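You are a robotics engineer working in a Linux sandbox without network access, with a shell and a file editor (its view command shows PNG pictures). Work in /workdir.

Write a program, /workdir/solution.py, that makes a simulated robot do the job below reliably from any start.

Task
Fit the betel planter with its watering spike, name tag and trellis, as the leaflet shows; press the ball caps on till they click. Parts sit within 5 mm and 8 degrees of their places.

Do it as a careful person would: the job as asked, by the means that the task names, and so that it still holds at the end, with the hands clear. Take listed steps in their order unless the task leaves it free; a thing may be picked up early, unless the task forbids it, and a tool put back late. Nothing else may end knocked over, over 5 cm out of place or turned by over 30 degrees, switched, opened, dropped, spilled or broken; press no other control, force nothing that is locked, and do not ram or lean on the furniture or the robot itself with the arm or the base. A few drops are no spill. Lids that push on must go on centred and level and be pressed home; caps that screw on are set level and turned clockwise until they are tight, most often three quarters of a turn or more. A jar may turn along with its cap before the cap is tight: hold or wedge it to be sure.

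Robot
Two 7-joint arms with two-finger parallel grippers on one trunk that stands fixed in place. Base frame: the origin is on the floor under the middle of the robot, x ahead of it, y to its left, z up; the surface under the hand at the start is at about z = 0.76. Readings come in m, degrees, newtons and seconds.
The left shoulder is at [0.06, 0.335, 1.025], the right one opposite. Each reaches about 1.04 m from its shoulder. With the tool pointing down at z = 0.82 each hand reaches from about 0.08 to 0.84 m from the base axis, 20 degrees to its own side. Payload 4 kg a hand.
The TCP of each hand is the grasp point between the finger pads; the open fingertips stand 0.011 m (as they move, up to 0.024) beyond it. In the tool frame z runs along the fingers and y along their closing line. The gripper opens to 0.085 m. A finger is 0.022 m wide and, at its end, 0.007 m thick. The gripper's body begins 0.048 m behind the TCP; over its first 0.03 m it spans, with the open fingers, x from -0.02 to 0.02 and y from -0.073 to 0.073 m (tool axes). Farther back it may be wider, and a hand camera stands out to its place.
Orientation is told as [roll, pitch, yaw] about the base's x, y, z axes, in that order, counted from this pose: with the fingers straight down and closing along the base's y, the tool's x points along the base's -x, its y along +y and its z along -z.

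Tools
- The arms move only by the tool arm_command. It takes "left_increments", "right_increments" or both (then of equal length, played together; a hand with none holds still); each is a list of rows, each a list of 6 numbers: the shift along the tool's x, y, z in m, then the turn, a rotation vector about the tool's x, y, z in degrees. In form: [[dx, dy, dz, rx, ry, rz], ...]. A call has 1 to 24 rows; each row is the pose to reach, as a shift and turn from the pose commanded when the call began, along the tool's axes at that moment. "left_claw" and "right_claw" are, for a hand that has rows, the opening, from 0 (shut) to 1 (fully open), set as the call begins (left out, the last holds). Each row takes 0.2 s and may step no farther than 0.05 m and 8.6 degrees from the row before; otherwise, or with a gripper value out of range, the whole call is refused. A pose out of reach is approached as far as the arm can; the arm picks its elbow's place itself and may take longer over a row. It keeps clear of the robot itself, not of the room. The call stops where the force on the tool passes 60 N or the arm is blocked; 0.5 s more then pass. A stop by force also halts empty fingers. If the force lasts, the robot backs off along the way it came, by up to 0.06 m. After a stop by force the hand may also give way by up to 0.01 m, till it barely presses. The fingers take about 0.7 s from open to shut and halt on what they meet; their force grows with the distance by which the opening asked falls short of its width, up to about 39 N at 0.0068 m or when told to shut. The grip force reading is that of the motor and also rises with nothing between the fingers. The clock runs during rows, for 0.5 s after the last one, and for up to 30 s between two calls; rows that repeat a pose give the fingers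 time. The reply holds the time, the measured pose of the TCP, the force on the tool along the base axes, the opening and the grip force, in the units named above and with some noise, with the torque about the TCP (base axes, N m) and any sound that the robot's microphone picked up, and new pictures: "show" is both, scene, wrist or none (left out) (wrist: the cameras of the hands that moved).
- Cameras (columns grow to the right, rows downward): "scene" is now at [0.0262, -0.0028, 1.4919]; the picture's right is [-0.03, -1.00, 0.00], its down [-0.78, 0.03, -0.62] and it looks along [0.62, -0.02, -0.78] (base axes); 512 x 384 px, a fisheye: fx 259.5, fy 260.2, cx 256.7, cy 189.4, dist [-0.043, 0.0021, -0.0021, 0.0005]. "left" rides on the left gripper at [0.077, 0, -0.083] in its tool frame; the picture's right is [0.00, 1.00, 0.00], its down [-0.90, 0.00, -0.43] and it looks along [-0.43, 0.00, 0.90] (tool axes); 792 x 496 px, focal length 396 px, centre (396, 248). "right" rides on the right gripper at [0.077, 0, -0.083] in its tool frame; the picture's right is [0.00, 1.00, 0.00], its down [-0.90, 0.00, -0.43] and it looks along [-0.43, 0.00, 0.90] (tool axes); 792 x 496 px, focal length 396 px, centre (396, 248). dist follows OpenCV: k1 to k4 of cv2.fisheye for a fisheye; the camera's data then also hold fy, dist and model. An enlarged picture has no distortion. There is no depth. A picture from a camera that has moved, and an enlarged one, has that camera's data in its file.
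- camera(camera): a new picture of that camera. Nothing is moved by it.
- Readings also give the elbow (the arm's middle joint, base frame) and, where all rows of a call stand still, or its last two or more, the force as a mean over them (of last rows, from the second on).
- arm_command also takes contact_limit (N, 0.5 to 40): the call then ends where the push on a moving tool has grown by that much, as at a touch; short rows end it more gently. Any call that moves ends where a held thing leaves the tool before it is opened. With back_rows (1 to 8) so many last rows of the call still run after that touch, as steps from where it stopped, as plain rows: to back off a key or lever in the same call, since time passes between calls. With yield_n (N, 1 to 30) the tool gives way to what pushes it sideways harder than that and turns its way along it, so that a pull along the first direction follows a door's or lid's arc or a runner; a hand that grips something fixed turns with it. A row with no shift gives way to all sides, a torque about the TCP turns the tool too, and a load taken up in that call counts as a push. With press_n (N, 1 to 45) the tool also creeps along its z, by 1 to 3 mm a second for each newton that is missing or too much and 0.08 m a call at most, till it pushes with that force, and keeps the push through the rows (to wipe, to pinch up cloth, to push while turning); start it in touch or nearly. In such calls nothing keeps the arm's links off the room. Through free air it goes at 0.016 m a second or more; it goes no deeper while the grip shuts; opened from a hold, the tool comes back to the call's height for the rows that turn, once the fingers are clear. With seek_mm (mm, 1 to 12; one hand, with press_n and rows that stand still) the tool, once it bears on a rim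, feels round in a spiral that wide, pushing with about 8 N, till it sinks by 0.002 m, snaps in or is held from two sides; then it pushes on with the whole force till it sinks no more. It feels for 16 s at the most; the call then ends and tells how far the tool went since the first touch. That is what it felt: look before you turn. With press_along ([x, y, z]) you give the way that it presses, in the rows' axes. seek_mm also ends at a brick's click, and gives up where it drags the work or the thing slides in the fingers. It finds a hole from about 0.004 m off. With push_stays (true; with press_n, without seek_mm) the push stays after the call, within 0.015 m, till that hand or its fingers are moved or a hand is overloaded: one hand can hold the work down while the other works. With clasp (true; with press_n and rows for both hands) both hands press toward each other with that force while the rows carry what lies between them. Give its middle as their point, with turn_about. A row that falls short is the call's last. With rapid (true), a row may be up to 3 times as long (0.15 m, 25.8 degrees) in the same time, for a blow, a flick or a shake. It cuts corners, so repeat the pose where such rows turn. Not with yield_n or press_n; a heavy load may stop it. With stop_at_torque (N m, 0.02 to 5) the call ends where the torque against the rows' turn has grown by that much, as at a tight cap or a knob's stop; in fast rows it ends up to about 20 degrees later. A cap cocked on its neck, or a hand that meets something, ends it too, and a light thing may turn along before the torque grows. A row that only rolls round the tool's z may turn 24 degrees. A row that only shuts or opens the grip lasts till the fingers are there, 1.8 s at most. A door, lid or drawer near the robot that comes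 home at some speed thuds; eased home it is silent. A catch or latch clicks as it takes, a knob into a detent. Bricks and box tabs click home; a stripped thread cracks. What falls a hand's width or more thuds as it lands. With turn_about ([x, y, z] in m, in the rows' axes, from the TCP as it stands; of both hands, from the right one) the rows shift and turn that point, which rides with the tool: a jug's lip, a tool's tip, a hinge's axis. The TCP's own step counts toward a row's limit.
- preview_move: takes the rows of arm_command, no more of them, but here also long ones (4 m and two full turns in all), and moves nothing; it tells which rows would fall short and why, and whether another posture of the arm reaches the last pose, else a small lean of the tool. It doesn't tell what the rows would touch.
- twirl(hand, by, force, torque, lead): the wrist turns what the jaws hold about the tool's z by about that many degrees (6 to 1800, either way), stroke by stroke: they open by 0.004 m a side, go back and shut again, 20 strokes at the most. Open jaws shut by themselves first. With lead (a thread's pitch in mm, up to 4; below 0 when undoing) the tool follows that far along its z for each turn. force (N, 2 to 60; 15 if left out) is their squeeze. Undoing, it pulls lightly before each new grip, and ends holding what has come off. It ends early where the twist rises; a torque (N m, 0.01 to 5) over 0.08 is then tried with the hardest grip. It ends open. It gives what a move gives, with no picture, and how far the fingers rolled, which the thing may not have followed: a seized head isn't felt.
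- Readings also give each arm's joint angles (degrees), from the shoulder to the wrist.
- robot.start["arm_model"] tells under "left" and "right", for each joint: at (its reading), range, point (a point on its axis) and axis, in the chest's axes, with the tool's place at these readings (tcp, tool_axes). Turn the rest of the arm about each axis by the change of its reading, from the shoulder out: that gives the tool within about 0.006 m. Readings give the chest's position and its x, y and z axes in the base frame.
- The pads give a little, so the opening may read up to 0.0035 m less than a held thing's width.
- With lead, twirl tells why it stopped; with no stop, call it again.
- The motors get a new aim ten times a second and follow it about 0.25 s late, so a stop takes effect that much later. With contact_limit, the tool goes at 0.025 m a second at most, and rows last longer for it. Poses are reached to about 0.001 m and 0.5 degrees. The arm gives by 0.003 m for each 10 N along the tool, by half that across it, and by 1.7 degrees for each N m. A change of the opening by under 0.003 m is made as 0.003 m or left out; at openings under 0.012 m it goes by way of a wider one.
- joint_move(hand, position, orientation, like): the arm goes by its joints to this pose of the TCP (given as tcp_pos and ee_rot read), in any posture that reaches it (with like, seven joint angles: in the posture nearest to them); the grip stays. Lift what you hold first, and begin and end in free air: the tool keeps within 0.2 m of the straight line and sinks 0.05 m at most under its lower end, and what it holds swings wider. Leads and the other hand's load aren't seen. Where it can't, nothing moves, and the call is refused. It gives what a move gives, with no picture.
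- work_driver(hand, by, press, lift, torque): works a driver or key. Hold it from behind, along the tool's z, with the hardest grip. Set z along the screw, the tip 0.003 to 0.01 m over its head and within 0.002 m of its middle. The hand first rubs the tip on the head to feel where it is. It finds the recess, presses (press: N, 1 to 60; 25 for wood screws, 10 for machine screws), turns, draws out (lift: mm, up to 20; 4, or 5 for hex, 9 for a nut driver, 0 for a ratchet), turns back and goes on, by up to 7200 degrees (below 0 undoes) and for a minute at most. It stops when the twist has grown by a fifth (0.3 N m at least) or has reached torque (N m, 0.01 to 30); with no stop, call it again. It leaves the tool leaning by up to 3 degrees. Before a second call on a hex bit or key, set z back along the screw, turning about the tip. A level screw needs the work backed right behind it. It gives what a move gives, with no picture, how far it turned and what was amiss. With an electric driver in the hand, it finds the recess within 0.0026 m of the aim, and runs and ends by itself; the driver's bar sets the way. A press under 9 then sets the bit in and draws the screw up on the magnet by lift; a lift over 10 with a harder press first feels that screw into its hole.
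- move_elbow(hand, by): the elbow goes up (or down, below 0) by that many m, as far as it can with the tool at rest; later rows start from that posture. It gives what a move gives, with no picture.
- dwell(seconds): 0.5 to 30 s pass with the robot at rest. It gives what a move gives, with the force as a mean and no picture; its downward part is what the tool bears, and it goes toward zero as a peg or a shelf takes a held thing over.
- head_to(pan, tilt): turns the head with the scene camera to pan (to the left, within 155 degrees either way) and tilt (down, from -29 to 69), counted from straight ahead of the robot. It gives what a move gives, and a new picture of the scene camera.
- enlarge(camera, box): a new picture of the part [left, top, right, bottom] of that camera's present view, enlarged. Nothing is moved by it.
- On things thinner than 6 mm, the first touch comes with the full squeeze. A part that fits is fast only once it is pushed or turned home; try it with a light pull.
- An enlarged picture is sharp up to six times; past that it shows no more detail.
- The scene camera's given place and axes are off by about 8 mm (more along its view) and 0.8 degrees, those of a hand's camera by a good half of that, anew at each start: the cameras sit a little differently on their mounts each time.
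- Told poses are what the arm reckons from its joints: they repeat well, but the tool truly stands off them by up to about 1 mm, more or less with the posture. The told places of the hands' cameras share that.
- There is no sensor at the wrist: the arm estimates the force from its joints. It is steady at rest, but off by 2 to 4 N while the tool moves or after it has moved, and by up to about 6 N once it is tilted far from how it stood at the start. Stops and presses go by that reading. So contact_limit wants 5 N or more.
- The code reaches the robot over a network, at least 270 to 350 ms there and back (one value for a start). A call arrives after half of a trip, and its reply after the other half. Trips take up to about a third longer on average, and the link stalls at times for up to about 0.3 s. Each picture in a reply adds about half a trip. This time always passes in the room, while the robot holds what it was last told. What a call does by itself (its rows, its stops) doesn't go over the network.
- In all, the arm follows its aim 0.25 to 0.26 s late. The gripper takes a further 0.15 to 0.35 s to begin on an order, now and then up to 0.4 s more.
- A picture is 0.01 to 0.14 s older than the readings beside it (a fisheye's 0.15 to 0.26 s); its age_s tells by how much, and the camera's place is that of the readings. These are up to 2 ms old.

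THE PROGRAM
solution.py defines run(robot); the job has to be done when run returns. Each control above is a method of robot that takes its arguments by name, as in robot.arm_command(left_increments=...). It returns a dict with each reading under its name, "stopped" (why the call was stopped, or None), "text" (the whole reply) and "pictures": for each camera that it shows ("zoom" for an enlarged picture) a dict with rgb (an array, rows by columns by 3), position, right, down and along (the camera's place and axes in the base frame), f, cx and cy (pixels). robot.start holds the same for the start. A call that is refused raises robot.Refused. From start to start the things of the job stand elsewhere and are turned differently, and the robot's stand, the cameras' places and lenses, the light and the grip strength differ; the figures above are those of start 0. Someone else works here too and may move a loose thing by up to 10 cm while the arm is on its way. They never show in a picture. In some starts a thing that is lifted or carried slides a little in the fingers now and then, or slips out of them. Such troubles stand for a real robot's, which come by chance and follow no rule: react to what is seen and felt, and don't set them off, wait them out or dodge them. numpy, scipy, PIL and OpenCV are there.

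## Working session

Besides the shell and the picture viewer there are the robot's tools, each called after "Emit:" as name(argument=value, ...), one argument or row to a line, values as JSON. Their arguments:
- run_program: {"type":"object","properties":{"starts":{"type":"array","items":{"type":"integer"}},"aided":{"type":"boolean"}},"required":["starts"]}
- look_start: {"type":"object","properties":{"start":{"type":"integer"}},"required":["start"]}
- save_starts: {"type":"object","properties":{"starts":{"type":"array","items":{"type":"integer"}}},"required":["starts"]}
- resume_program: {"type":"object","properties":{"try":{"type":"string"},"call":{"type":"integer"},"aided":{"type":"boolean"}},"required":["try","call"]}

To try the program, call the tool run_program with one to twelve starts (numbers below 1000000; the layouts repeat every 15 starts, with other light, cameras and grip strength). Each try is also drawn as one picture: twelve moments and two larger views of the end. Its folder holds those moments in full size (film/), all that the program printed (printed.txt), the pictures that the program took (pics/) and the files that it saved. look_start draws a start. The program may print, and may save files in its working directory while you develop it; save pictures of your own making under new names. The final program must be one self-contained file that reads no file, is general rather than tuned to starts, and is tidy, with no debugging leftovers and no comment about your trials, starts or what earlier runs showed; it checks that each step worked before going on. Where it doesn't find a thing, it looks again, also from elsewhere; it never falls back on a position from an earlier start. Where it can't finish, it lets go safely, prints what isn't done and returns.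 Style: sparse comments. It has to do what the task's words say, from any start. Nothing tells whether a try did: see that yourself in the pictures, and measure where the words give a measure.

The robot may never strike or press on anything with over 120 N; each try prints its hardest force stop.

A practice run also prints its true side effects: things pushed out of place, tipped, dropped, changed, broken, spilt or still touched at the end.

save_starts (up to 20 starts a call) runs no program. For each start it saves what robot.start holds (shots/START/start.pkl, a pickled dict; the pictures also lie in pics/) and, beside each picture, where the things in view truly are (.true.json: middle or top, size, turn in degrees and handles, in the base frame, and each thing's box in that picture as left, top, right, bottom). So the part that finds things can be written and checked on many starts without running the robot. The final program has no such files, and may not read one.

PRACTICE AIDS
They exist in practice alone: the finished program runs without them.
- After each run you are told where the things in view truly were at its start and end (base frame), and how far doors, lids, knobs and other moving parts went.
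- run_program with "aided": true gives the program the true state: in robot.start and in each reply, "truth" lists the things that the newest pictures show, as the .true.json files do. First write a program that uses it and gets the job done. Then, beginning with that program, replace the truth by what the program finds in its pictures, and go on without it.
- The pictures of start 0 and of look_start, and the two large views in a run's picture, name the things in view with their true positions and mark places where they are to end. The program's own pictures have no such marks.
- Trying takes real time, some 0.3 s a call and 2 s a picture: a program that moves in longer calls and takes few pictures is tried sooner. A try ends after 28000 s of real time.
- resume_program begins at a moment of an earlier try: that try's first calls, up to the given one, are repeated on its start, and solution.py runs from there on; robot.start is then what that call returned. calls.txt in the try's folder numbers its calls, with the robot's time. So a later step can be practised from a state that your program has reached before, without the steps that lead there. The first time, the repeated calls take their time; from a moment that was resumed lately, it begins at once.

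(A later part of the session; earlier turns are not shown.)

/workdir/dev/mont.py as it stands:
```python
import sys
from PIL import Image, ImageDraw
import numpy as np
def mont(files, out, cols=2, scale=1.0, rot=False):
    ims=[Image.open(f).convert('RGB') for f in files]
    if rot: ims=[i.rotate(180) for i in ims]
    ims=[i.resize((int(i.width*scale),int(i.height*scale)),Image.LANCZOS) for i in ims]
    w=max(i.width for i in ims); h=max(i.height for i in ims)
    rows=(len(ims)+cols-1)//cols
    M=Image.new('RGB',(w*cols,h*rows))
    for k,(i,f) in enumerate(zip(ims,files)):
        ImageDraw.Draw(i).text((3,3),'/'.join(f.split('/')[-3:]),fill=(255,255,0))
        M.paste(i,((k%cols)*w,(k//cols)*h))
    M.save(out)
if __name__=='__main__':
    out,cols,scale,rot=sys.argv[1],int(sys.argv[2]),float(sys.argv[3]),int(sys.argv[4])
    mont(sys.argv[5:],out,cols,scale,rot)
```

```bash
cd /workdir && cat src/b_shapes.py
```

```text
# ---------------------------------------------------------------- the things

GREEN, BAMBOO, YELLOW, CLAY, WOOD, HOLE, OTHER = range(7)


class Shape:
    """Upright frusta, each (colour, z0, z1, size at z0, size at z1, x, y) in mm.

    A size is a radius or the half sides of a rectangle. An opening is a thin piece of colour HOLE.
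    """

    def __init__(self, *pieces):
        pieces = [p + (0, 0)[len(p) - 5:] for p in pieces]
        self.colour = np.array([p[0] for p in pieces])
        self.round = np.array([np.isscalar(p[3]) for p in pieces])
        self.z = np.array([p[1:3] for p in pieces]) * MM
        self.size = np.array([[np.broadcast_to(s, 2) for s in p[3:5]] for p in pieces]) * MM
        self.xy = np.array([p[5:] for p in pieces]) * MM
        self.slope = (self.size[:, 1] - self.size[:, 0]) / np.diff(self.z)
        self.corners, self.faces = (np.array(a) for a in zip(*map(self._polytope, range(len(pieces)))))
        points = self.corners.reshape(-1, 3)
        self.centre = (points.min(0) + points.max(0)) / 2
        self.radius = norm(points - self.centre).max()

    def _polytope(self, i):
        a = np.arange(24) * 15 * DEG if self.round[i] else np.repeat(np.arange(4), 6) * 90 * DEG
        out = np.c_[np.cos(a), np.sin(a)]
        rim = out if self.round[i] else out + out[:, ::-1] * [-1, 1]
        corners = np.vstack([np.c_[self.xy[i] + rim * s, np.full(24, z)] for s, z in zip(self.size[i], self.z[i])])
        slope = out ** 2 @ self.slope[i]
        sides = np.c_[out, -slope, out @ self.xy[i] + out ** 2 @ self.size[i, 0] - slope * self.z[i, 0]]
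        faces = np.vstack([sides, [0, 0, -1, -self.z[i, 0]], [0, 0, 1, self.z[i, 1]]])
        return corners, faces / norm(faces[:, :3])[:, None]

    def height(self, R):
        """Of its centre over the ground that it lies on, turned by R."""
        return -((self.corners - self.centre) @ R[2]).min()

    def distance(self, P):
        z = P[:, 2, None]
        size = self.size[:, 0] + self.slope * (np.clip(z, *self.z.T) - self.z[:, 0])[..., None]
        d = np.abs(P[:, None, :2] - self.xy)
        d = np.array([np.where(self.round, norm(d), d[..., 0]) - size[..., 0],
                      np.where(self.round, -1.0, d[..., 1] - size[..., 1]),
                      np.maximum(self.z[:, 0] - z, z - self.z[:, 1])])
        return (np.sqrt((np.maximum(d, 0) ** 2).sum(0)) + np.minimum(d.max(0), 0)).min(1)

    def cast(self, eye, rays, shrink):
        """Distance along each ray to the first piece, and its colour."""
        room = (self.faces[..., 3] - self.faces[..., :3] @ eye).astype('f4')[..., None] - shrink.astype('f4')
        rate = self.faces[..., :3].astype('f4') @ rays.T.astype('f4') + np.float32(1e-12)
        t = room / rate
        enter, leave = (t * (rate < 0)).max(1), np.where(rate > 0, t, np.inf).min(1)
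        enter[enter >= leave] = np.inf
        return enter.min(0), self.colour[enter.argmin(0)]

    @functools.cache
    def samples(self, step):
        """Points and tangents on the rims and corners, and the (piece, height) of points for round pieces' limbs."""
        def shares(length, least, most):
            n = int(np.clip(length / step, least, most))
            return (np.arange(n) + 0.5) / n

        points, tangents, limbs = [], [], []
        for i, corners in enumerate(self.corners):
            if self.round[i]:
                limbs += [(i, s * np.ptp(self.z[i])) for s in shares(np.ptp(self.z[i]), 1, 24)]
                for r, z in zip(self.size[i, :, 0], self.z[i]):
                    a = 2 * np.pi * shares(2 * np.pi * r, 8, 48)
                    points.append(np.c_[self.xy[i] + r * np.c_[np.cos(a), np.sin(a)], np.full(len(a), z)])
                    tangents.append(np.c_[-np.sin(a), np.cos(a), 0 * a])
            else:
                low, high = corners[::6].reshape(2, 4, 3)
                for a, b in zip([*low, *high, *low], [*np.roll(low, 1, 0), *np.roll(high, 1, 0), *high]):
                    points.append(a + np.outer(shares(norm(b - a), 1, 24), b - a))
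                    tangents.append(np.tile(unit(b - a), (len(points[-1]), 1)))
        return np.vstack(points), np.vstack(tangents), np.array(limbs).reshape(-1, 2)

    def edges(self, eye, step):
        points, tangents, limbs = self.samples(step)
        i, height = np.tile(limbs[:, 0].astype(int), 2), np.tile(limbs[:, 1], 2)
        r, slope, to_eye = self.size[i, 0, 0], self.slope[i, 0], eye[:2] - self.xy[i]
        ratio = (r + slope * (eye[2] - self.z[i, 0])) / np.maximum(norm(to_eye), 1e-9)
        a = np.arctan2(to_eye[:, 1], to_eye[:, 0]) + np.arccos(ratio.clip(-1, 1)) * np.repeat([1, -1], len(limbs))
        out, seen = np.c_[np.cos(a), np.sin(a)], np.abs(ratio) < 1
        return (np.vstack([points, np.c_[self.xy[i] + out * (r + slope * height)[:, None], self.z[i, 0] + height][seen]]),
                np.vstack([tangents, unit(np.c_[out * slope[:, None], np.ones(len(i))])[seen]]))


class Rim:
    """The wall of a round dish; it stands in for a Shape."""

    HEIGHT, WIDTH, centre, colour = 21 * MM, 14 * MM, np.zeros(3), [OTHER]

    def __init__(self, radius):
        self.radius = radius

    def beside(self, P):
        return np.abs(norm(P[:, :2]) - self.radius + self.WIDTH / 2) - self.WIDTH / 2

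    def distance(self, P):
        d = np.c_[self.beside(P), P[:, 2] - self.HEIGHT] - 2.5 * MM
        return norm(np.maximum(d, 0)) + np.minimum(d.max(1), 0)

    def cast(self, eye, rays, shrink):
        t = (self.HEIGHT - eye[2]) / np.minimum(rays[:, 2], -1e-3)
        return np.where(self.beside(eye + rays * t[:, None]) < -shrink, t, np.inf), np.full(len(rays), OTHER)


def rod(colour, z0, z1, size, x=0, y=0):
    return colour, z0, z1, size, size, x, y


def hole(z, size, x=0, y=0):
    return rod(HOLE, z - 0.05, z + 0.05, size, x, y)


def pin(z0, z1, x=0):
    return rod(GREEN, z0, z1 - 2, 4.5, x), (GREEN, z1 - 2, z1, 4.5, 3.5, x, 0)


PARTS = {'rung': 2, 'long cane': 2, 'short cane': 2, 'tag': 1, 'spike': 1, 'cap': 2}
SOCKET, SLOT, PEGS, TAG_HOLDER = (-36, -30), (34, -34), (-75, 75), (60, 65)
STAND_PEGS = (-85, 60), (0, 60), (-85, -30), (0, -30)
SHAPES = {
    'planter': Shape(
        (CLAY, 0, 74, (96, 51), (103, 57)), rod(OTHER, 74, 75, (98, 52)),
        *(rod(CLAY, 74, 82, (105, 4), 0, y) for y in (-56, 56)), *(rod(CLAY, 74, 82, (3.5, 52), x) for x in (-101.5, 101.5)),
        *(piece for x in PEGS for piece in (rod(GREEN, 75, 90, 9, x), *pin(90, 115, x))),
        rod(GREEN, 75, 80, 12.6, *SOCKET), hole(80, 8.6, *SOCKET),
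        rod(GREEN, 75, 80.5, (9.5, 5.5), *SLOT), hole(80.5, (6.5, 2.5), *SLOT)),
    'plant': Shape(
        rod(OTHER, 75, 100, 4, 2, 22), rod(OTHER, 100, 152, (30, 12), -10, 14), rod(OTHER, 104, 168, (9, 7), 29, 13),
        (OTHER, 152, 168, (26, 10.5), (20, 9), -4, 16), rod(OTHER, 168, 176, (22, 7.5), 7, 17),
        rod(OTHER, 176, 183, (16, 6), 4, 18.5), rod(OTHER, 183, 188, (6, 3), -1, 19)),
    'rack': Shape(
        rod(OTHER, 0, 8, (150, 110)), *(rod(WOOD, 8, 18, (4, 55), x, -40) for x in (-50, 50)),
        rod(WOOD, 8, 45, 14.7, -60, 65), hole(45, 8.7, -60, 65), rod(WOOD, 8, 38, (12.5, 8.3), *TAG_HOLDER)),
    'stand': Shape(rod(OTHER, 0, 8, (150, 110)), *(rod(OTHER, 8, 30, 4.5, *xy) for xy in STAND_PEGS)),
    'leaflet': Shape(rod(OTHER, 0, 320, (30, 230), 25)),
    'clutter': Shape(rod(OTHER, 0, 230, (150, 800), 150)),
    'unknown': Shape(rod(OTHER, 0, 210, (400, 800), 400)),
    'spike': Shape((CLAY, 0, 11.5, 3.8, 7.8), rod(CLAY, 11.5, 32, 7.8), (CLAY, 32, 44, 7.8, 18), rod(CLAY, 44, 68, 18),
                   hole(68, 14.8)),
    'tag': Shape((YELLOW, 0, 8, (1.5, 1.8), (6, 1.8)), rod(YELLOW, 8, 52, (6, 1.8)), rod(YELLOW, 52, 78, (22.8, 1.8))),
    'long cane': Shape(rod(BAMBOO, 0, 110, 8.5), *pin(110, 143)),
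    'short cane': Shape(rod(BAMBOO, 0, 70, 8.5), *pin(70, 89)),
    'rung': Shape(rod(BAMBOO, 0, 8, (95, 11)), *(hole(z, 5.4, x) for z in (0, 8) for x in PEGS)),
    'cap': Shape(rod(GREEN, 0, 12, 8.5), (GREEN, 12, 16, 8.5, 11.3), rod(GREEN, 16, 25.5, 11.3),
                 (GREEN, 25.5, 31, 11.3, 4.5), hole(0, 5.2)),
}

# Per kind: its main colour, and the ways it can rest as (roll, tilt, the yaws to try).
LOOKS = {
    'planter': (CLAY, [(0, 0, range(0, 360, 8))]),
    'rack': (WOOD, [(0, 0, range(0, 360, 6))]),
    'spike': (CLAY, [(0, 0, [0]), (0, 73, range(0, 360, 20)), (0, 180, [0])]),
    'tag': (YELLOW, [(0, 0, range(0, 180, 12)), (90, 0, range(0, 360, 15)), (0, 68, range(0, 360, 15)),
                     (0, 90, range(0, 360, 15)), (0, 180, range(0, 180, 15))]),
    'long cane': (BAMBOO, [(0, 0, [0]), (0, 90, range(0, 360, 8))]),
    'short cane': (BAMBOO, [(0, 0, [0]), (0, 90, range(0, 360, 12))]),
    'rung': (BAMBOO, [(0, 0, range(0, 180, 6)), (90, 0, range(0, 180, 6)), (180, 0, [])]),
    'cap': (GREEN, [(0, 0, [0]), (0, 96, range(0, 360, 30)), (0, 80, []), (0, 141, range(0, 360, 45)), (0, 180, [0])]),
}


@functools.cache
def resting_axes(roll, tilt, yaw):
    return Rotation.from_euler('xyz', [roll, tilt, yaw], degrees=True).as_matrix()


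def turns(kind):
    """The turns that leave a part as it is."""
    poses = np.array([spin(a) for a in range(0, 360, 15 if SHAPES[kind].round.all() else 180)])
    return np.vstack([poses, poses @ offset(z=8) @ spin(180, EX)]) if kind == 'rung' else poses


class Thing:
    def __init__(self, kind, pose, shape=None):
        self.kind, self.shape, self.pose, self.sure, self.close_ups = kind, shape or SHAPES[kind], pose, True, []

    @property
    def centre(self):
        return apply(self.pose, self.shape.centre)

    @property
    def surface(self):
        return apply(self.pose, self.shape.edges(EX, 8 * MM)[0])

    def turn_by(self, vector, pivot):
        self.pose = frame(pivot, turn(vector)) @ frame(-pivot) @ self.pose

    def settled(self):
        """Copies of it in each of the resting attitudes that it is near."""
        pose, copies = self.pose, []
        if self.shape.round.all():
            pose = pose @ spin(np.arctan2(-pose[2, 1], -pose[2, 0]) / DEG)
        for roll, tilt in {(roll * sign, tilt) for roll, tilt, _ in LOOKS[self.kind][1] for sign in (1, -1)}:
            up = pose[:3, :3] @ resting_axes(roll, tilt, 0)[2]
            if up[2] > np.cos(25 * DEG):
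                copies.append(Thing(self.kind, self.pose))
                copies[-1].turn_by(cross(up, UP), self.centre)
        return copies


def cast(things, eye, rays, shrink):
    depth, colour = np.full(len(rays), np.inf), np.full(len(rays), OTHER)
    for thing in things:
        to = thing.centre - eye
        near = np.flatnonzero(to @ to - np.maximum(rays @ to, 0) ** 2 < thing.shape.radius ** 2)
        if len(near):
            R = thing.pose[:3, :3]
            t, c = thing.shape.cast((eye - thing.pose[:3, 3]) @ R, rays[near] @ R, shrink[near])
            first = t < depth[near]
            depth[near[first]], colour[near[first]] = t[first], c[first]
    return depth, colour


def clearance(P, radius, things, table):
    """The free room round each ball; beyond 4 cm it is not told exactly."""
    room = P[..., 2] - table
    for thing in things:
        near = norm(P - thing.centre) - radius < thing.shape.radius + 0.04
        if near.any():
            room[near] = np.minimum(room[near], thing.shape.distance(apply(inv(thing.pose), P[near])))
    return room - radius


def finger_reach(gap):
    """How far the fingertips stand beyond the TCP."""
    return (np.sqrt(57.5 ** 2 - (gap / MM / 2 - 5.7) ** 2) - 33) * MM


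def finger_balls(gap):
    """Both fingers and their linkage as balls (x, y, z, radius) in the tool frame."""
    y, z, swing = gap / MM / 2, finger_reach(gap) / MM, 0.68 - 0.8 * gap / 0.085
    heel, knuckle = np.array([y + 25.5, z - 51]), np.array([30.6 + 31.7 * np.cos(swing), 31.7 * np.sin(swing) - 83.5])
    pivot, root = np.array([y + 7.5, z - 44.5]), np.array([13.2, -77.5])
    balls = [(x, y + 3.5, z - back, 3.5) for x in (-8, -2.7, 2.7, 8) for back in (3, 9, 15, 21, 27, 33)]
    balls += [(x, y + out, z - back, r) for x in (-6, 6)
              for out, back, r in ((8, 15.5, 5), (8, 22, 5), (10, 33, 7), (17, 43, 8))]
    balls += [(x, *(heel + (knuckle - heel) * s), 9) for x in (-6, 6) for s in (0, 0.33, 0.67, 1)]
    balls += [(x, *(pivot + (root - pivot) * s), 7) for x in (-12, 0, 12) for s in (0, 0.3, 0.6)]
    balls = np.array(balls) * MM
    return np.vstack([balls, balls * [1, -1, 1, 1]])


def hand_balls(*gaps):
    """The fingers at these openings, the palm, the wrist, and the camera with its housing."""
    body = ([(0, y, -85, 24) for y in (-35, 35)] + [(0, 0, -100, 38), (0, 0, -125, 42)]
            + [(0, 0, -z, 50) for z in (165, 210, 255)] + [(-42, 0, -z, 28) for z in (92, 122)]
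            + [(80, y, -85, 29) for y in (-8, 8)] + [(50, 0, -105, 22)] + [(56, y, -140, 35) for y in (-24, 24)])
    return np.vstack([*map(finger_balls, gaps), np.array(body) * MM])
```

```bash
cd /workdir && cat src/a_geometry.py src/c_vision.py
```

```text
"""Fits the betel planter with its spike, tag and trellis, guided by the two hand cameras."""
import collections
import contextlib
import functools
import itertools

import cv2
import numpy as np
from scipy.optimize import least_squares
from scipy.signal import fftconvolve
from scipy.sparse.csgraph import dijkstra
from scipy.spatial.transform import Rotation

MM = 0.001
DEG = np.pi / 180
EX, EY, UP = np.eye(3)
FINGERS_DOWN = np.diag([-1.0, 1.0, -1.0])


class Failed(Exception):
    """A step that did not work out."""


class Lost(Failed):
    """A part that is nowhere to be seen or cannot be got at."""


class NoWay(Failed):
    """A place that the arm cannot get to."""


# ---------------------------------------------------------------- geometry

def norm(v):
    return np.sqrt(np.einsum('...i,...i', v, v))


def cross(a, b):
    return a[..., [1, 2, 0]] * b[..., [2, 0, 1]] - a[..., [2, 0, 1]] * b[..., [1, 2, 0]]


def unit(v):
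    v = np.asarray(v, float)
    return v / np.maximum(norm(v), 1e-12)[..., None]


def turn(vector):
    return Rotation.from_rotvec(vector).as_matrix()


def rotvec(R):
    return Rotation.from_matrix(R).as_rotvec()


def roll_pitch_yaw(R):
    yaw = np.arctan2(R[1, 0], R[0, 0])
    R = turn(-yaw * UP) @ R
    return np.degrees([np.arctan2(-R[1, 2], R[1, 1]), np.arctan2(-R[2, 0], R[0, 0]), yaw]).tolist()


def frame(p=(0, 0, 0), R=np.eye(3)):
    T = np.eye(4)
    T[:3, :3], T[:3, 3] = R, p
    return T


def spin(degrees, axis=UP):
    return frame(R=turn(axis * degrees * DEG))


def offset(x=0.0, y=0.0, z=0.0):
    return frame(np.array([x, y, z]) * MM)


def inv(T):
    return frame(-T[:3, :3].T @ T[:3, 3], T[:3, :3].T)


def apply(T, P):
    return np.asarray(P, float) @ T[..., :3, :3].swapaxes(-1, -2) + (T[:3, 3] if T.ndim == 2 else T[..., None, :3, 3])


def shifted(T, d):
    T = np.array(T)
    T[..., :3, 3] += d
    return T


def angle(A, B):
    return norm(rotvec(A[:3, :3].T @ B[:3, :3])) / DEG


def hand_pose(p, heading, tilt):
    """Fingers down, then swung up by tilt toward heading; above zero tilt the camera is on top."""
    return frame(p) @ spin(heading + 180) @ spin(tilt, EY) @ frame(R=FINGERS_DOWN)


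# ---------------------------------------------------------------- vision

# Per colour: hue, its tolerance, and the saturations between which it becomes certain.
COLOURS = np.array([(133, 24, 0.15, 0.3), (39.5, 5.5, 0.18, 0.33), (47.5, 5.5, 0.2, 0.35),
                    (14, 6, 0.22, 0.42), (31, 5, 0.18, 0.33)], 'f4')


def likeness(hsv, colour):
    hue, width, pale, sure = np.moveaxis(COLOURS[colour], -1, 0)
    off = np.square((hsv[..., 0] - hue) / width)
    return ((hsv[..., 1] - pale) / (sure - pale)).clip(0, 1) * (hsv[..., 2] / 12 - 1).clip(0, 1) / (1 + off * off * off)


def told_pose(picture):
    axes = np.stack([picture['right'], picture['down'], picture['along']], 1)
    return frame(picture['position'], Rotation.from_matrix(axes).as_matrix())


class Camera:
    """A hand camera: its told place on the hand, its error on the mount and its colour cast."""

    def __init__(self, picture, hand):
        self.on_hand, self.mount, self.white = inv(hand) @ told_pose(picture), np.eye(4), np.ones(3, 'f4')
        self.lens = {key: picture[key] for key in ('rgb', 'f', 'cx', 'cy')}


class View:
    """A hand camera's picture, or without one, what it would see from that pose of the hand."""

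    def __init__(self, camera, hand, gap, picture=None):
        lens = picture or camera.lens
        self.camera, self.hand, self.rgb, self.f = camera, hand, np.asarray(lens['rgb']), lens['f']
        self.middle, self.size = np.array([lens['cx'], lens['cy']]) - 0.5, np.array(self.rgb.shape[1::-1])
        balls = finger_balls(gap)
        self.fingers, self.held = np.c_[apply(hand, balls[:, :3]), balls[:, 3]], []

    @property
    def pose(self):
        return self.hand @ self.camera.on_hand @ self.camera.mount

    @property
    def eye(self):
        return self.pose[:3, 3]

    def image(self):
        image = self.rgb.astype('f4') / self.camera.white
        # In bright light the warm colours lose their red first.
        burnt = (self.rgb[..., 0] > 249) & (image[..., 2] < 0.75 * image[..., 1])
        image[..., 0] = np.maximum(image[..., 0], 1.15 * image[..., 1] * burnt)
        return cv2.GaussianBlur(image, (0, 0), 0.7)

    def project(self, P):
        pose = self.pose
        c = (P - pose[:3, 3]) @ pose[:3, :3]
        return self.middle + self.f * c[..., :2] / np.maximum(c[..., 2:], MM)

    def rays(self, pixels):
        pose = self.pose
        return (pixels - self.middle) / self.f @ pose[:3, :2].T + pose[:3, 2]

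    def hit(self, pixels, z):
        """Where the pixels' rays meet the level z."""
        rays, eye = self.rays(pixels), self.eye
        return eye + rays * ((z - eye[2]) / np.minimum(rays[..., 2], -1e-3))[..., None]

    def shows(self, P):
        eye, pixels = self.eye, self.project(P)
        to = self.fingers[:, :3] - eye
        along = unit(P - eye) @ to.T
        hidden = (along ** 2 > norm(to) ** 2 - self.fingers[:, 3] ** 2) & (along < norm(P - eye)[:, None])
        return ((pixels > 3) & (pixels < self.size - 4)).all(1) & ~hidden.any(1)

    def paint(self, thing, scale):
        """The thing's pieces as (colour, polygon), farthest first."""
        shape = thing.shape
        order = np.argsort(-np.abs(shape.z.mean(1) - apply(inv(thing.pose), self.eye)[2]))
        corners = (self.project(apply(thing.pose, shape.corners)).clip(-2000, 3000) + 0.5) * scale - 0.5
        return [(int(shape.colour[i]), cv2.convexHull(corners[i].round().astype('i4'))[:, 0])
                for i in order if shape.colour[i] != HOLE]

    def outline(self, thing, others, only=None):
        """The thing's visible edges: points, directions across them, and the colours behind and ahead."""
        eye = self.eye
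        pixel = norm(thing.centre - eye) / self.f
        P, tangent = thing.shape.edges(apply(inv(thing.pose), eye), round(3 * pixel / MM + 0.5) * MM)
        P = apply(thing.pose, P)
        across = cross(tangent @ thing.pose[:3, :3].T, unit(P - eye))
        keep = self.shows(P) & (norm(across) > 0.15)
        P, across = P[keep], unit(across[keep])
        beside = across * max(1.2 * pixel, 0.5 * MM)
        world = [thing] + [other for other in others + self.held if other is not thing]
        depth, colours = cast(world, eye, unit(np.vstack([P, P - beside, P + beside]) - eye),
                              np.repeat([0.2 * MM, 0, 0], len(P)))
        colours = colours.reshape(3, -1)[1:].T
        own = np.isin(colours, only or thing.shape.colour) & (colours < HOLE)
        keep = (depth[:len(P)] > norm(P - eye) - 0.5 * MM) & (colours[:, 0] != colours[:, 1]) & own.any(1)
        return P[keep], across[keep], colours[keep]

    def edge_evidence(self, P, across, colours, reach):
        """Offsets across each edge, and at each of them its sharpness and the expected change of colour."""
        pixels = self.project(P)
        step = (self.project(P + across * MM) - pixels) / MM
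        offsets = np.maximum(0.5 / norm(step), reach / 20)[:, None] * np.arange(-24, 25)
        at = (pixels[:, None] + offsets[..., None] * step[:, None]).astype('f4')
        strip = cv2.remap(self.image, at, None, cv2.INTER_LINEAR, borderMode=cv2.BORDER_REPLICATE)
        hsv, colours = cv2.cvtColor(strip, cv2.COLOR_RGB2HSV), colours.T[..., None]
        behind, ahead = likeness(hsv, np.minimum(colours, WOOD)) * (colours < HOLE)
        into_hole = (colours[1] == HOLE) * 1.5 - (colours[0] == HOLE) * 1.5
        darker = np.log((hsv[:, :-8, 2] + 3) / (hsv[:, 8:, 2] + 3)) * into_hole
        own = np.maximum(behind[:, :-8], ahead[:, 8:])
        change = np.max([behind[:, :-8] - behind[:, 8:], ahead[:, 8:] - ahead[:, :-8], own * darker], 0).clip(0, 1)
        slope = norm(strip[:, 5:-3] - strip[:, 3:-5]) * own * (0.15 + change)
        return offsets[:, 4:-4], slope / (slope.max(1, keepdims=True) + 6), change


def fit(thing, views, others, slack, reach=5 * MM, only=None, pivot=None):
    """Moves the thing onto its edges in the views; slack is its freedom in mm and degrees, in the frame pivot if given.

    Returns the share of its outline that the pictures bear out.
    """
    slack, moved = np.repeat([MM, DEG], 3) * slack, np.zeros(6)
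    for span in (reach, reach * 0.5, reach * 0.25):
        about = frame(thing.centre) if pivot is None else pivot
        axes, centre, rows, seeing = about[:3, :3], about[:3, 3], [], []
        for view in views:
            P, across, colours = view.outline(thing, others, only)
            if len(P):
                seeing.append(view)
                rows.append((np.c_[across @ axes, cross(P - centre, across) @ axes], norm(P - view.eye) / view.f,
                             *view.edge_evidence(P, across, colours, span)))
        if sum(len(r[0]) for r in rows) < 10:
            return 0.0
        J, pixel, offsets, evidence, change = (np.concatenate(a) for a in zip(*rows))
        views, step, each, noise = seeing, np.zeros(6), np.arange(len(J)), 0.6 * pixel + 0.3 * MM
        for width in span * np.array([1, 0.7, 0.5, 0.35, 0.25]):
            width = np.maximum(width, noise)
            off = (offsets - (J @ step)[:, None]) / width[:, None]
            best = (evidence * np.exp(-off ** 2 / 2)).argmax(1).clip(1, offsets.shape[1] - 2)
            a, b, c = (evidence[each, best + k] for k in (-1, 0, 1))
            peak = ((a - c) / np.minimum(2 * (a - 2 * b + c), -1e-6)).clip(-1, 1)
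            found = offsets[each, best] + peak * (offsets[:, 1] - offsets[:, 0])
            weight = b / (1 + ((found - J @ step) / width) ** 2) ** 2 / noise ** 2
            step = np.linalg.solve(J.T * weight @ J + np.diag(slack ** -2), J.T * weight @ found - moved / slack ** 2)
        moved += step
        thing.turn_by(axes @ step[3:], centre)
        thing.pose = shifted(thing.pose, axes @ step[:3])
    borne_out = np.minimum(2 * change[each, best], 1) * np.exp(-((found - J @ step) / noise) ** 2 / 2)
    return borne_out.sum() / (len(J) + 10)


def refine(thing, views, others):
    """Fits a loose thing, at rest if that suits the views as well as leaning does; returns the support."""
    lean = 0.1 if thing.kind in ('planter', 'rack') else 8
    for reach in (5 * MM, 3 * MM):
        support = fit(thing, views, others, (3, 3, 2, lean, lean, 5), reach)
    options = [(fit(copy, views, others, (3, 3, 2, 0.02, 0.02, 5), 3 * MM), copy.pose) for copy in thing.settled()]
    support, thing.pose = max([*options, (support - 0.05, thing.pose)], key=lambda option: option[0])
    return support


def guesses(kind, view, others, levels, within):
    """Scored resting poses that match the colours which the other things leave unexplained."""
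    shape, (main, rests) = SHAPES[kind], LOOKS[kind]
    scale = min(1.0, max(view.eye[2] - levels[0], 0.05) / view.f / (0.8 * MM + shape.radius / 45))
    hsv = cv2.cvtColor(cv2.resize(view.image, None, fx=scale, fy=scale, interpolation=cv2.INTER_AREA), cv2.COLOR_RGB2HSV)
    like = {colour: likeness(hsv, colour) for colour in set(shape.colour) - {HOLE, OTHER}}
    explained = np.zeros(hsv.shape[:2], 'u1')
    for other in others:
        if main in other.shape.colour:
            for colour, polygon in view.paint(other, scale):
                if colour == main:
                    cv2.fillConvexPoly(explained, polygon, 1)
    like[main][cv2.dilate(explained, np.ones((3, 3))) > 0] *= 0.4
    _, _, stats, middles = cv2.connectedComponentsWithStats((like[main] > 0.55).astype('u1'))
    pixels, found = (middles + 0.5) / scale - 0.5, []
    least = 300 if kind == 'planter' else 15
    blobs = [b for b in 1 + np.argsort(-stats[1:, 4]) if stats[b, 4] > least and within(view.hit(pixels[b], levels[0]))]
    for blob, level, (roll, tilt, yaws) in itertools.product(blobs[:6], levels, rests):
        z = level + shape.height(resting_axes(roll, tilt, 0))
        spot, scored = view.hit(pixels[blob], z), []
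        for R in (resting_axes(roll, tilt, yaw) for yaw in yaws):
            score, shift = match(view.paint(Thing(kind, frame(spot - R @ shape.centre, R)), scale), like, stats[blob])
            scored.append((score, frame(view.hit(pixels[blob] + shift / scale, z) - R @ shape.centre, R)))
        found += [s for i, s in enumerate(scored) if s[0] >= max(0.15, scored[i - 1][0], scored[(i + 1) % len(scored)][0])]
    return found


def match(polygons, like, blob):
    """Slides painted polygons over a blob; returns the best score and its shift."""
    points = np.vstack([p for _, p in polygons])
    corner, size = points.min(0) - 3, np.ptp(points, axis=0) + 7
    if size.max() > 400:
        return 0.0, np.zeros(2)
    stencil = np.full(size[::-1], OTHER, 'u1')
    for colour, polygon in polygons:
        cv2.fillConvexPoly(stencil, polygon - corner, colour)
    play = np.minimum(np.abs(blob[2:4] - size) // 2 + size // 6 + 2, 60)
    window, score = tuple(int(n) for n in size + 2 * play), 0
    for colour, seen in like.items():
        inside = (stencil == colour).astype('f4')
        seen = cv2.warpAffine(seen, np.c_[np.eye(2), play - corner], window, flags=cv2.INTER_NEAREST)
        score = score + cv2.matchTemplate(seen, 2 * inside - 0.7 * cv2.dilate(inside, np.ones((7, 7))), cv2.TM_CCORR)
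    _, best, _, at = cv2.minMaxLoc(score)
    return best / 1.3 / max((stencil != OTHER).sum(), 1), at - play


def can_lie(thing, others, table):
    """False for a thing that floats, or is sunk in the table or in a part."""
    P, parts = thing.surface, [other for other in others if other.kind in PARTS and thing.kind in PARTS]
    return (P[:, 2].min() > table - 8 * MM and clearance(P, 0, others, table).min() < 13 * MM
            and clearance(P, 0, parts, 0).min() > -3 * MM and clearance(thing.centre[None], 0, parts, 0)[0] > 0)


def find(kind, views, others, table, levels, count, within):
    """Up to count things of this kind that the views show besides the others, the surest first."""
    downward = [view for view in views if view.pose[2, 2] < -0.87] or views
    poses = sorted((g for view in downward for g in guesses(kind, view, others, levels, within)), key=lambda g: -g[0])
    lean, tried, fitted = 0.1 if kind in ('planter', 'rack') else 8, [], []
    for _, pose in poses:
        thing = Thing(kind, pose)
        if len(tried) >= 6 + 6 * count or any(
                norm(thing.centre - t.centre) < 8 * MM and angle(pose, t.pose) < 25 for t in tried):
            continue
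        tried.append(Thing(kind, pose))
        support = fit(thing, views, others, (10, 10, 6, lean, lean, 10), reach=9 * MM)
        if support > 0.25:
            support = refine(thing, views, others)
        if support > 0.4 and can_lie(thing, others, table):
            fitted.append((support, thing))
    things = []
    for support, thing in sorted(fitted, key=lambda f: -f[0]):
        if len(things) < count and clearance(thing.centre[None], 0, things, 0)[0] > 4 * MM:
            things.append(thing)
            thing.sure = support > 0.6
            thing.support = support  #dev
    find.debug = fitted  #dev
    return things


def white_balance(views):
    pixels = np.vstack([view.rgb[::4, ::4].reshape(-1, 3) for view in views]).astype('f4')
    pixels = pixels[(pixels.max(1) < 245) & (pixels.min(1) > 50)]
    return np.median(pixels / pixels[:, 1:2], 0)


def common_marks(views):
    """For each two views, the pixels at which they show the same spots."""
    sift, found, pairs = cv2.SIFT_create(1500, contrastThreshold=0.02), [], []
    for view in views:
        keys, marks = sift.detectAndCompute(cv2.cvtColor(view.rgb, cv2.COLOR_RGB2GRAY), None)
        if len(keys) > 20:
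            found.append((view, np.array([k.pt for k in keys]) - 0.25, marks))
    for (a, pixels_a, marks_a), (b, pixels_b, marks_b) in itertools.combinations(found, 2):
        matches = np.array([(m.queryIdx, m.trainIdx) for m, n in cv2.BFMatcher().knnMatch(marks_a, marks_b, k=2)
                            if m.distance < 0.8 * n.distance], int).reshape(-1, 2)
        pairs.append((a, pixels_a[matches[:, 0]], b, pixels_b[matches[:, 1]]))
    return pairs


def calibrate(cameras, pairs, table):
    """Fits the cameras' mounts and the table's height so that the cloth's pattern agrees in all views."""
    flat = []
    for a, u, b, v in pairs:
        close = np.flatnonzero(norm(a.hit(u, table) - b.hit(v, table)) < 0.03)
        if len(close) >= 15:
            close = close[::1 + len(close) // 80]
            flat.append((a, u[close], b, v[close]))

    def misfit(x):
        for camera, error in zip(cameras, x[1:].reshape(-1, 6)):
            camera.mount = frame(error[:3] * MM, turn(error[3:] * 0.1 * DEG))
        z = table + x[0] * MM
        return np.concatenate([(a.hit(u, z) - b.hit(v, z))[:, :2].ravel() / MM for a, u, b, v in flat] + [x / 20])

    x = np.zeros(1 + 6 * len(cameras))
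    for scale in (4, 1, 0.5):
        x = least_squares(misfit, x, loss='cauchy', f_scale=scale, max_nfev=15).x
    log('calibration', x, np.median(np.abs(misfit(x))), len(flat))  #dev
    if np.median(np.abs(misfit(x))) > 2 or len(flat) < 6:
        raise Failed('the cameras do not agree on the table')
    return table + x[0] * MM


class Cloth:
    """Where the table is bare, as its pattern agrees between views, and where strange things such as dishes stand."""

    CELL, CORNER, HEIGHT, RIM = 2 * MM, np.array([0.3, -0.9]), 30 * MM, 8 * MM

    def __init__(self, views, table, known):
        self.table, cells = table, np.moveaxis(np.indices((400, 900)), 0, -1)
        self.points = np.dstack([self.CORNER + self.CELL * cells, np.full(cells.shape[:2], table)])
        tops = [np.tanh((top - cv2.GaussianBlur(top, (0, 0), 1.5)) / 0.03) * seen for top, seen in self.from_above(views, 0)]
        agreed = np.max([cv2.blur(a * b, (9, 9)) for a, b in itertools.combinations(tops, 2)], 0) > 0.35
        covered = clearance(self.points + 4 * MM * UP, 0, known, 0) < 0.015
        labels = cv2.connectedComponents((agreed | covered).astype('u1'))[1]
        ground = labels == 1 + np.bincount(labels.ravel())[1:].argmax()
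        self.bare = self.depth(self.depth(ground) > -0.02) - 0.02
        behind_front_edge = np.maximum.accumulate(self.bare > 0)
        self.strange = self.depth(self.depth(behind_front_edge & (self.bare <= 0)) > 0.03) + 0.03

    def from_above(self, views, height):
        """Each view's brightness at that height over the cells, and which of them it covers."""
        for view in views:
            pixels = view.project(self.points + height * UP).astype('f4')
            yield (np.log(cv2.remap(view.image, pixels, None, cv2.INTER_LINEAR).sum(2) + 30),
                   (np.abs(pixels - view.middle) < view.middle - 12).all(2))

    def dishes(self, views):
        """The circles round strange things along which edges run in all views."""
        edges, count = 0, 0.5
        for top, seen in self.from_above(views, Rim.HEIGHT):
            slope = np.square(np.gradient(top, axis=0) + 1j * np.gradient(top, axis=1))
            edges, count = edges + seen * slope / (np.abs(slope) + 1e-3), count + seen
        around, radii = np.add.outer(np.arange(-80, 81), np.arange(-80, 81) * 1j), np.arange(30, 80)
        rings = (np.maximum(1 - np.abs(np.abs(around) - r), 0) * np.exp(-2j * np.angle(around)) for r in radii)
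        length = np.array([fftconvolve(edges / count, ring, 'same').real for ring in rings]) * self.CELL * (self.strange > 0.02)
        while length.max() > 0.22:
            r, i, j = np.unravel_index(length.argmax(), length.shape)
            length[:, norm(self.points - self.points[i, j]) < radii[r] * self.CELL] = 0
            yield Thing('dish', frame(self.points[i, j]), Rim(radii[r] * self.CELL))

    def depth(self, mask):
        """How far each cell lies inside the mask; below zero outside."""
        inside, outside = (cv2.distanceTransform(m.astype('u1'), cv2.DIST_L2, 5) for m in (mask, ~mask))
        return (inside - outside) * self.CELL

    def at(self, field, P):
        cell = ((P[..., :2] - self.CORNER) / self.CELL).round().astype(int).clip(0, np.array(field.shape) - 1)
        return field[cell[..., 0], cell[..., 1]]

    def risk(self, hands, balls):
        """A cost for each pose of the hand that comes near a strange thing, whose rim may overhang."""
        P = apply(hands, balls[:, :3])
        room = np.maximum(-self.at(self.strange, P) - self.RIM, P[..., 2] - self.table - self.HEIGHT) - balls[:, 3]
        return np.clip(2 - room.min(-1) / (2 * MM), 0, 12)


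def leaflet_pose(pairs, table, behind):
    """The plane through most of the raised marks beyond x = behind; None if there is none."""
    points = []
    for a, u, b, v in pairs:
        ray_a, ray_b, base = unit(a.rays(u)), unit(b.rays(v)), b.eye - a.eye
        n = cross(ray_a, ray_b)
        P = a.eye + ray_a * ((cross(base, ray_b) * n).sum(1) / (norm(n) ** 2 + 1e-9))[:, None]
        points.append(P[(np.abs(unit(n) @ base) < 2 * MM) & (norm(n) > 0.12) & (P[:, 2] > table + 0.02)
                        & (P[:, 2] < table + 0.3) & (P[:, 0] > behind) & (P[:, 0] < behind + 0.4)])
    P = np.vstack(points)
    best = P[:0], None
    for yaw, tilt in itertools.product(range(-30, 31, 2), range(0, 46, 3)):
        R = resting_axes(0, tilt, yaw)
        close = np.abs((P @ R[:, 0])[:, None] - P[::3] @ R[:, 0]) < 5 * MM
        if close.size and close.sum(0).max() > len(best[0]):
            best = P[close[:, close.sum(0).argmax()]], R
    P, R = best
    if len(P) < 30:
        return None
    middle = R @ np.percentile(P @ R, [3, 97], axis=0).mean(0)
    return frame(middle + R[:, 2] * (table - middle[2]) / R[2, 2], R)
```

```bash
cd /workdir && P=runs/045_start1030/pics; python dev/mont.py /tmp/s.png 2 1 0 $P/357_left.png $P/411_left.png $P/428_left.png $P/431_left.png
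```

```text
(no output)
```

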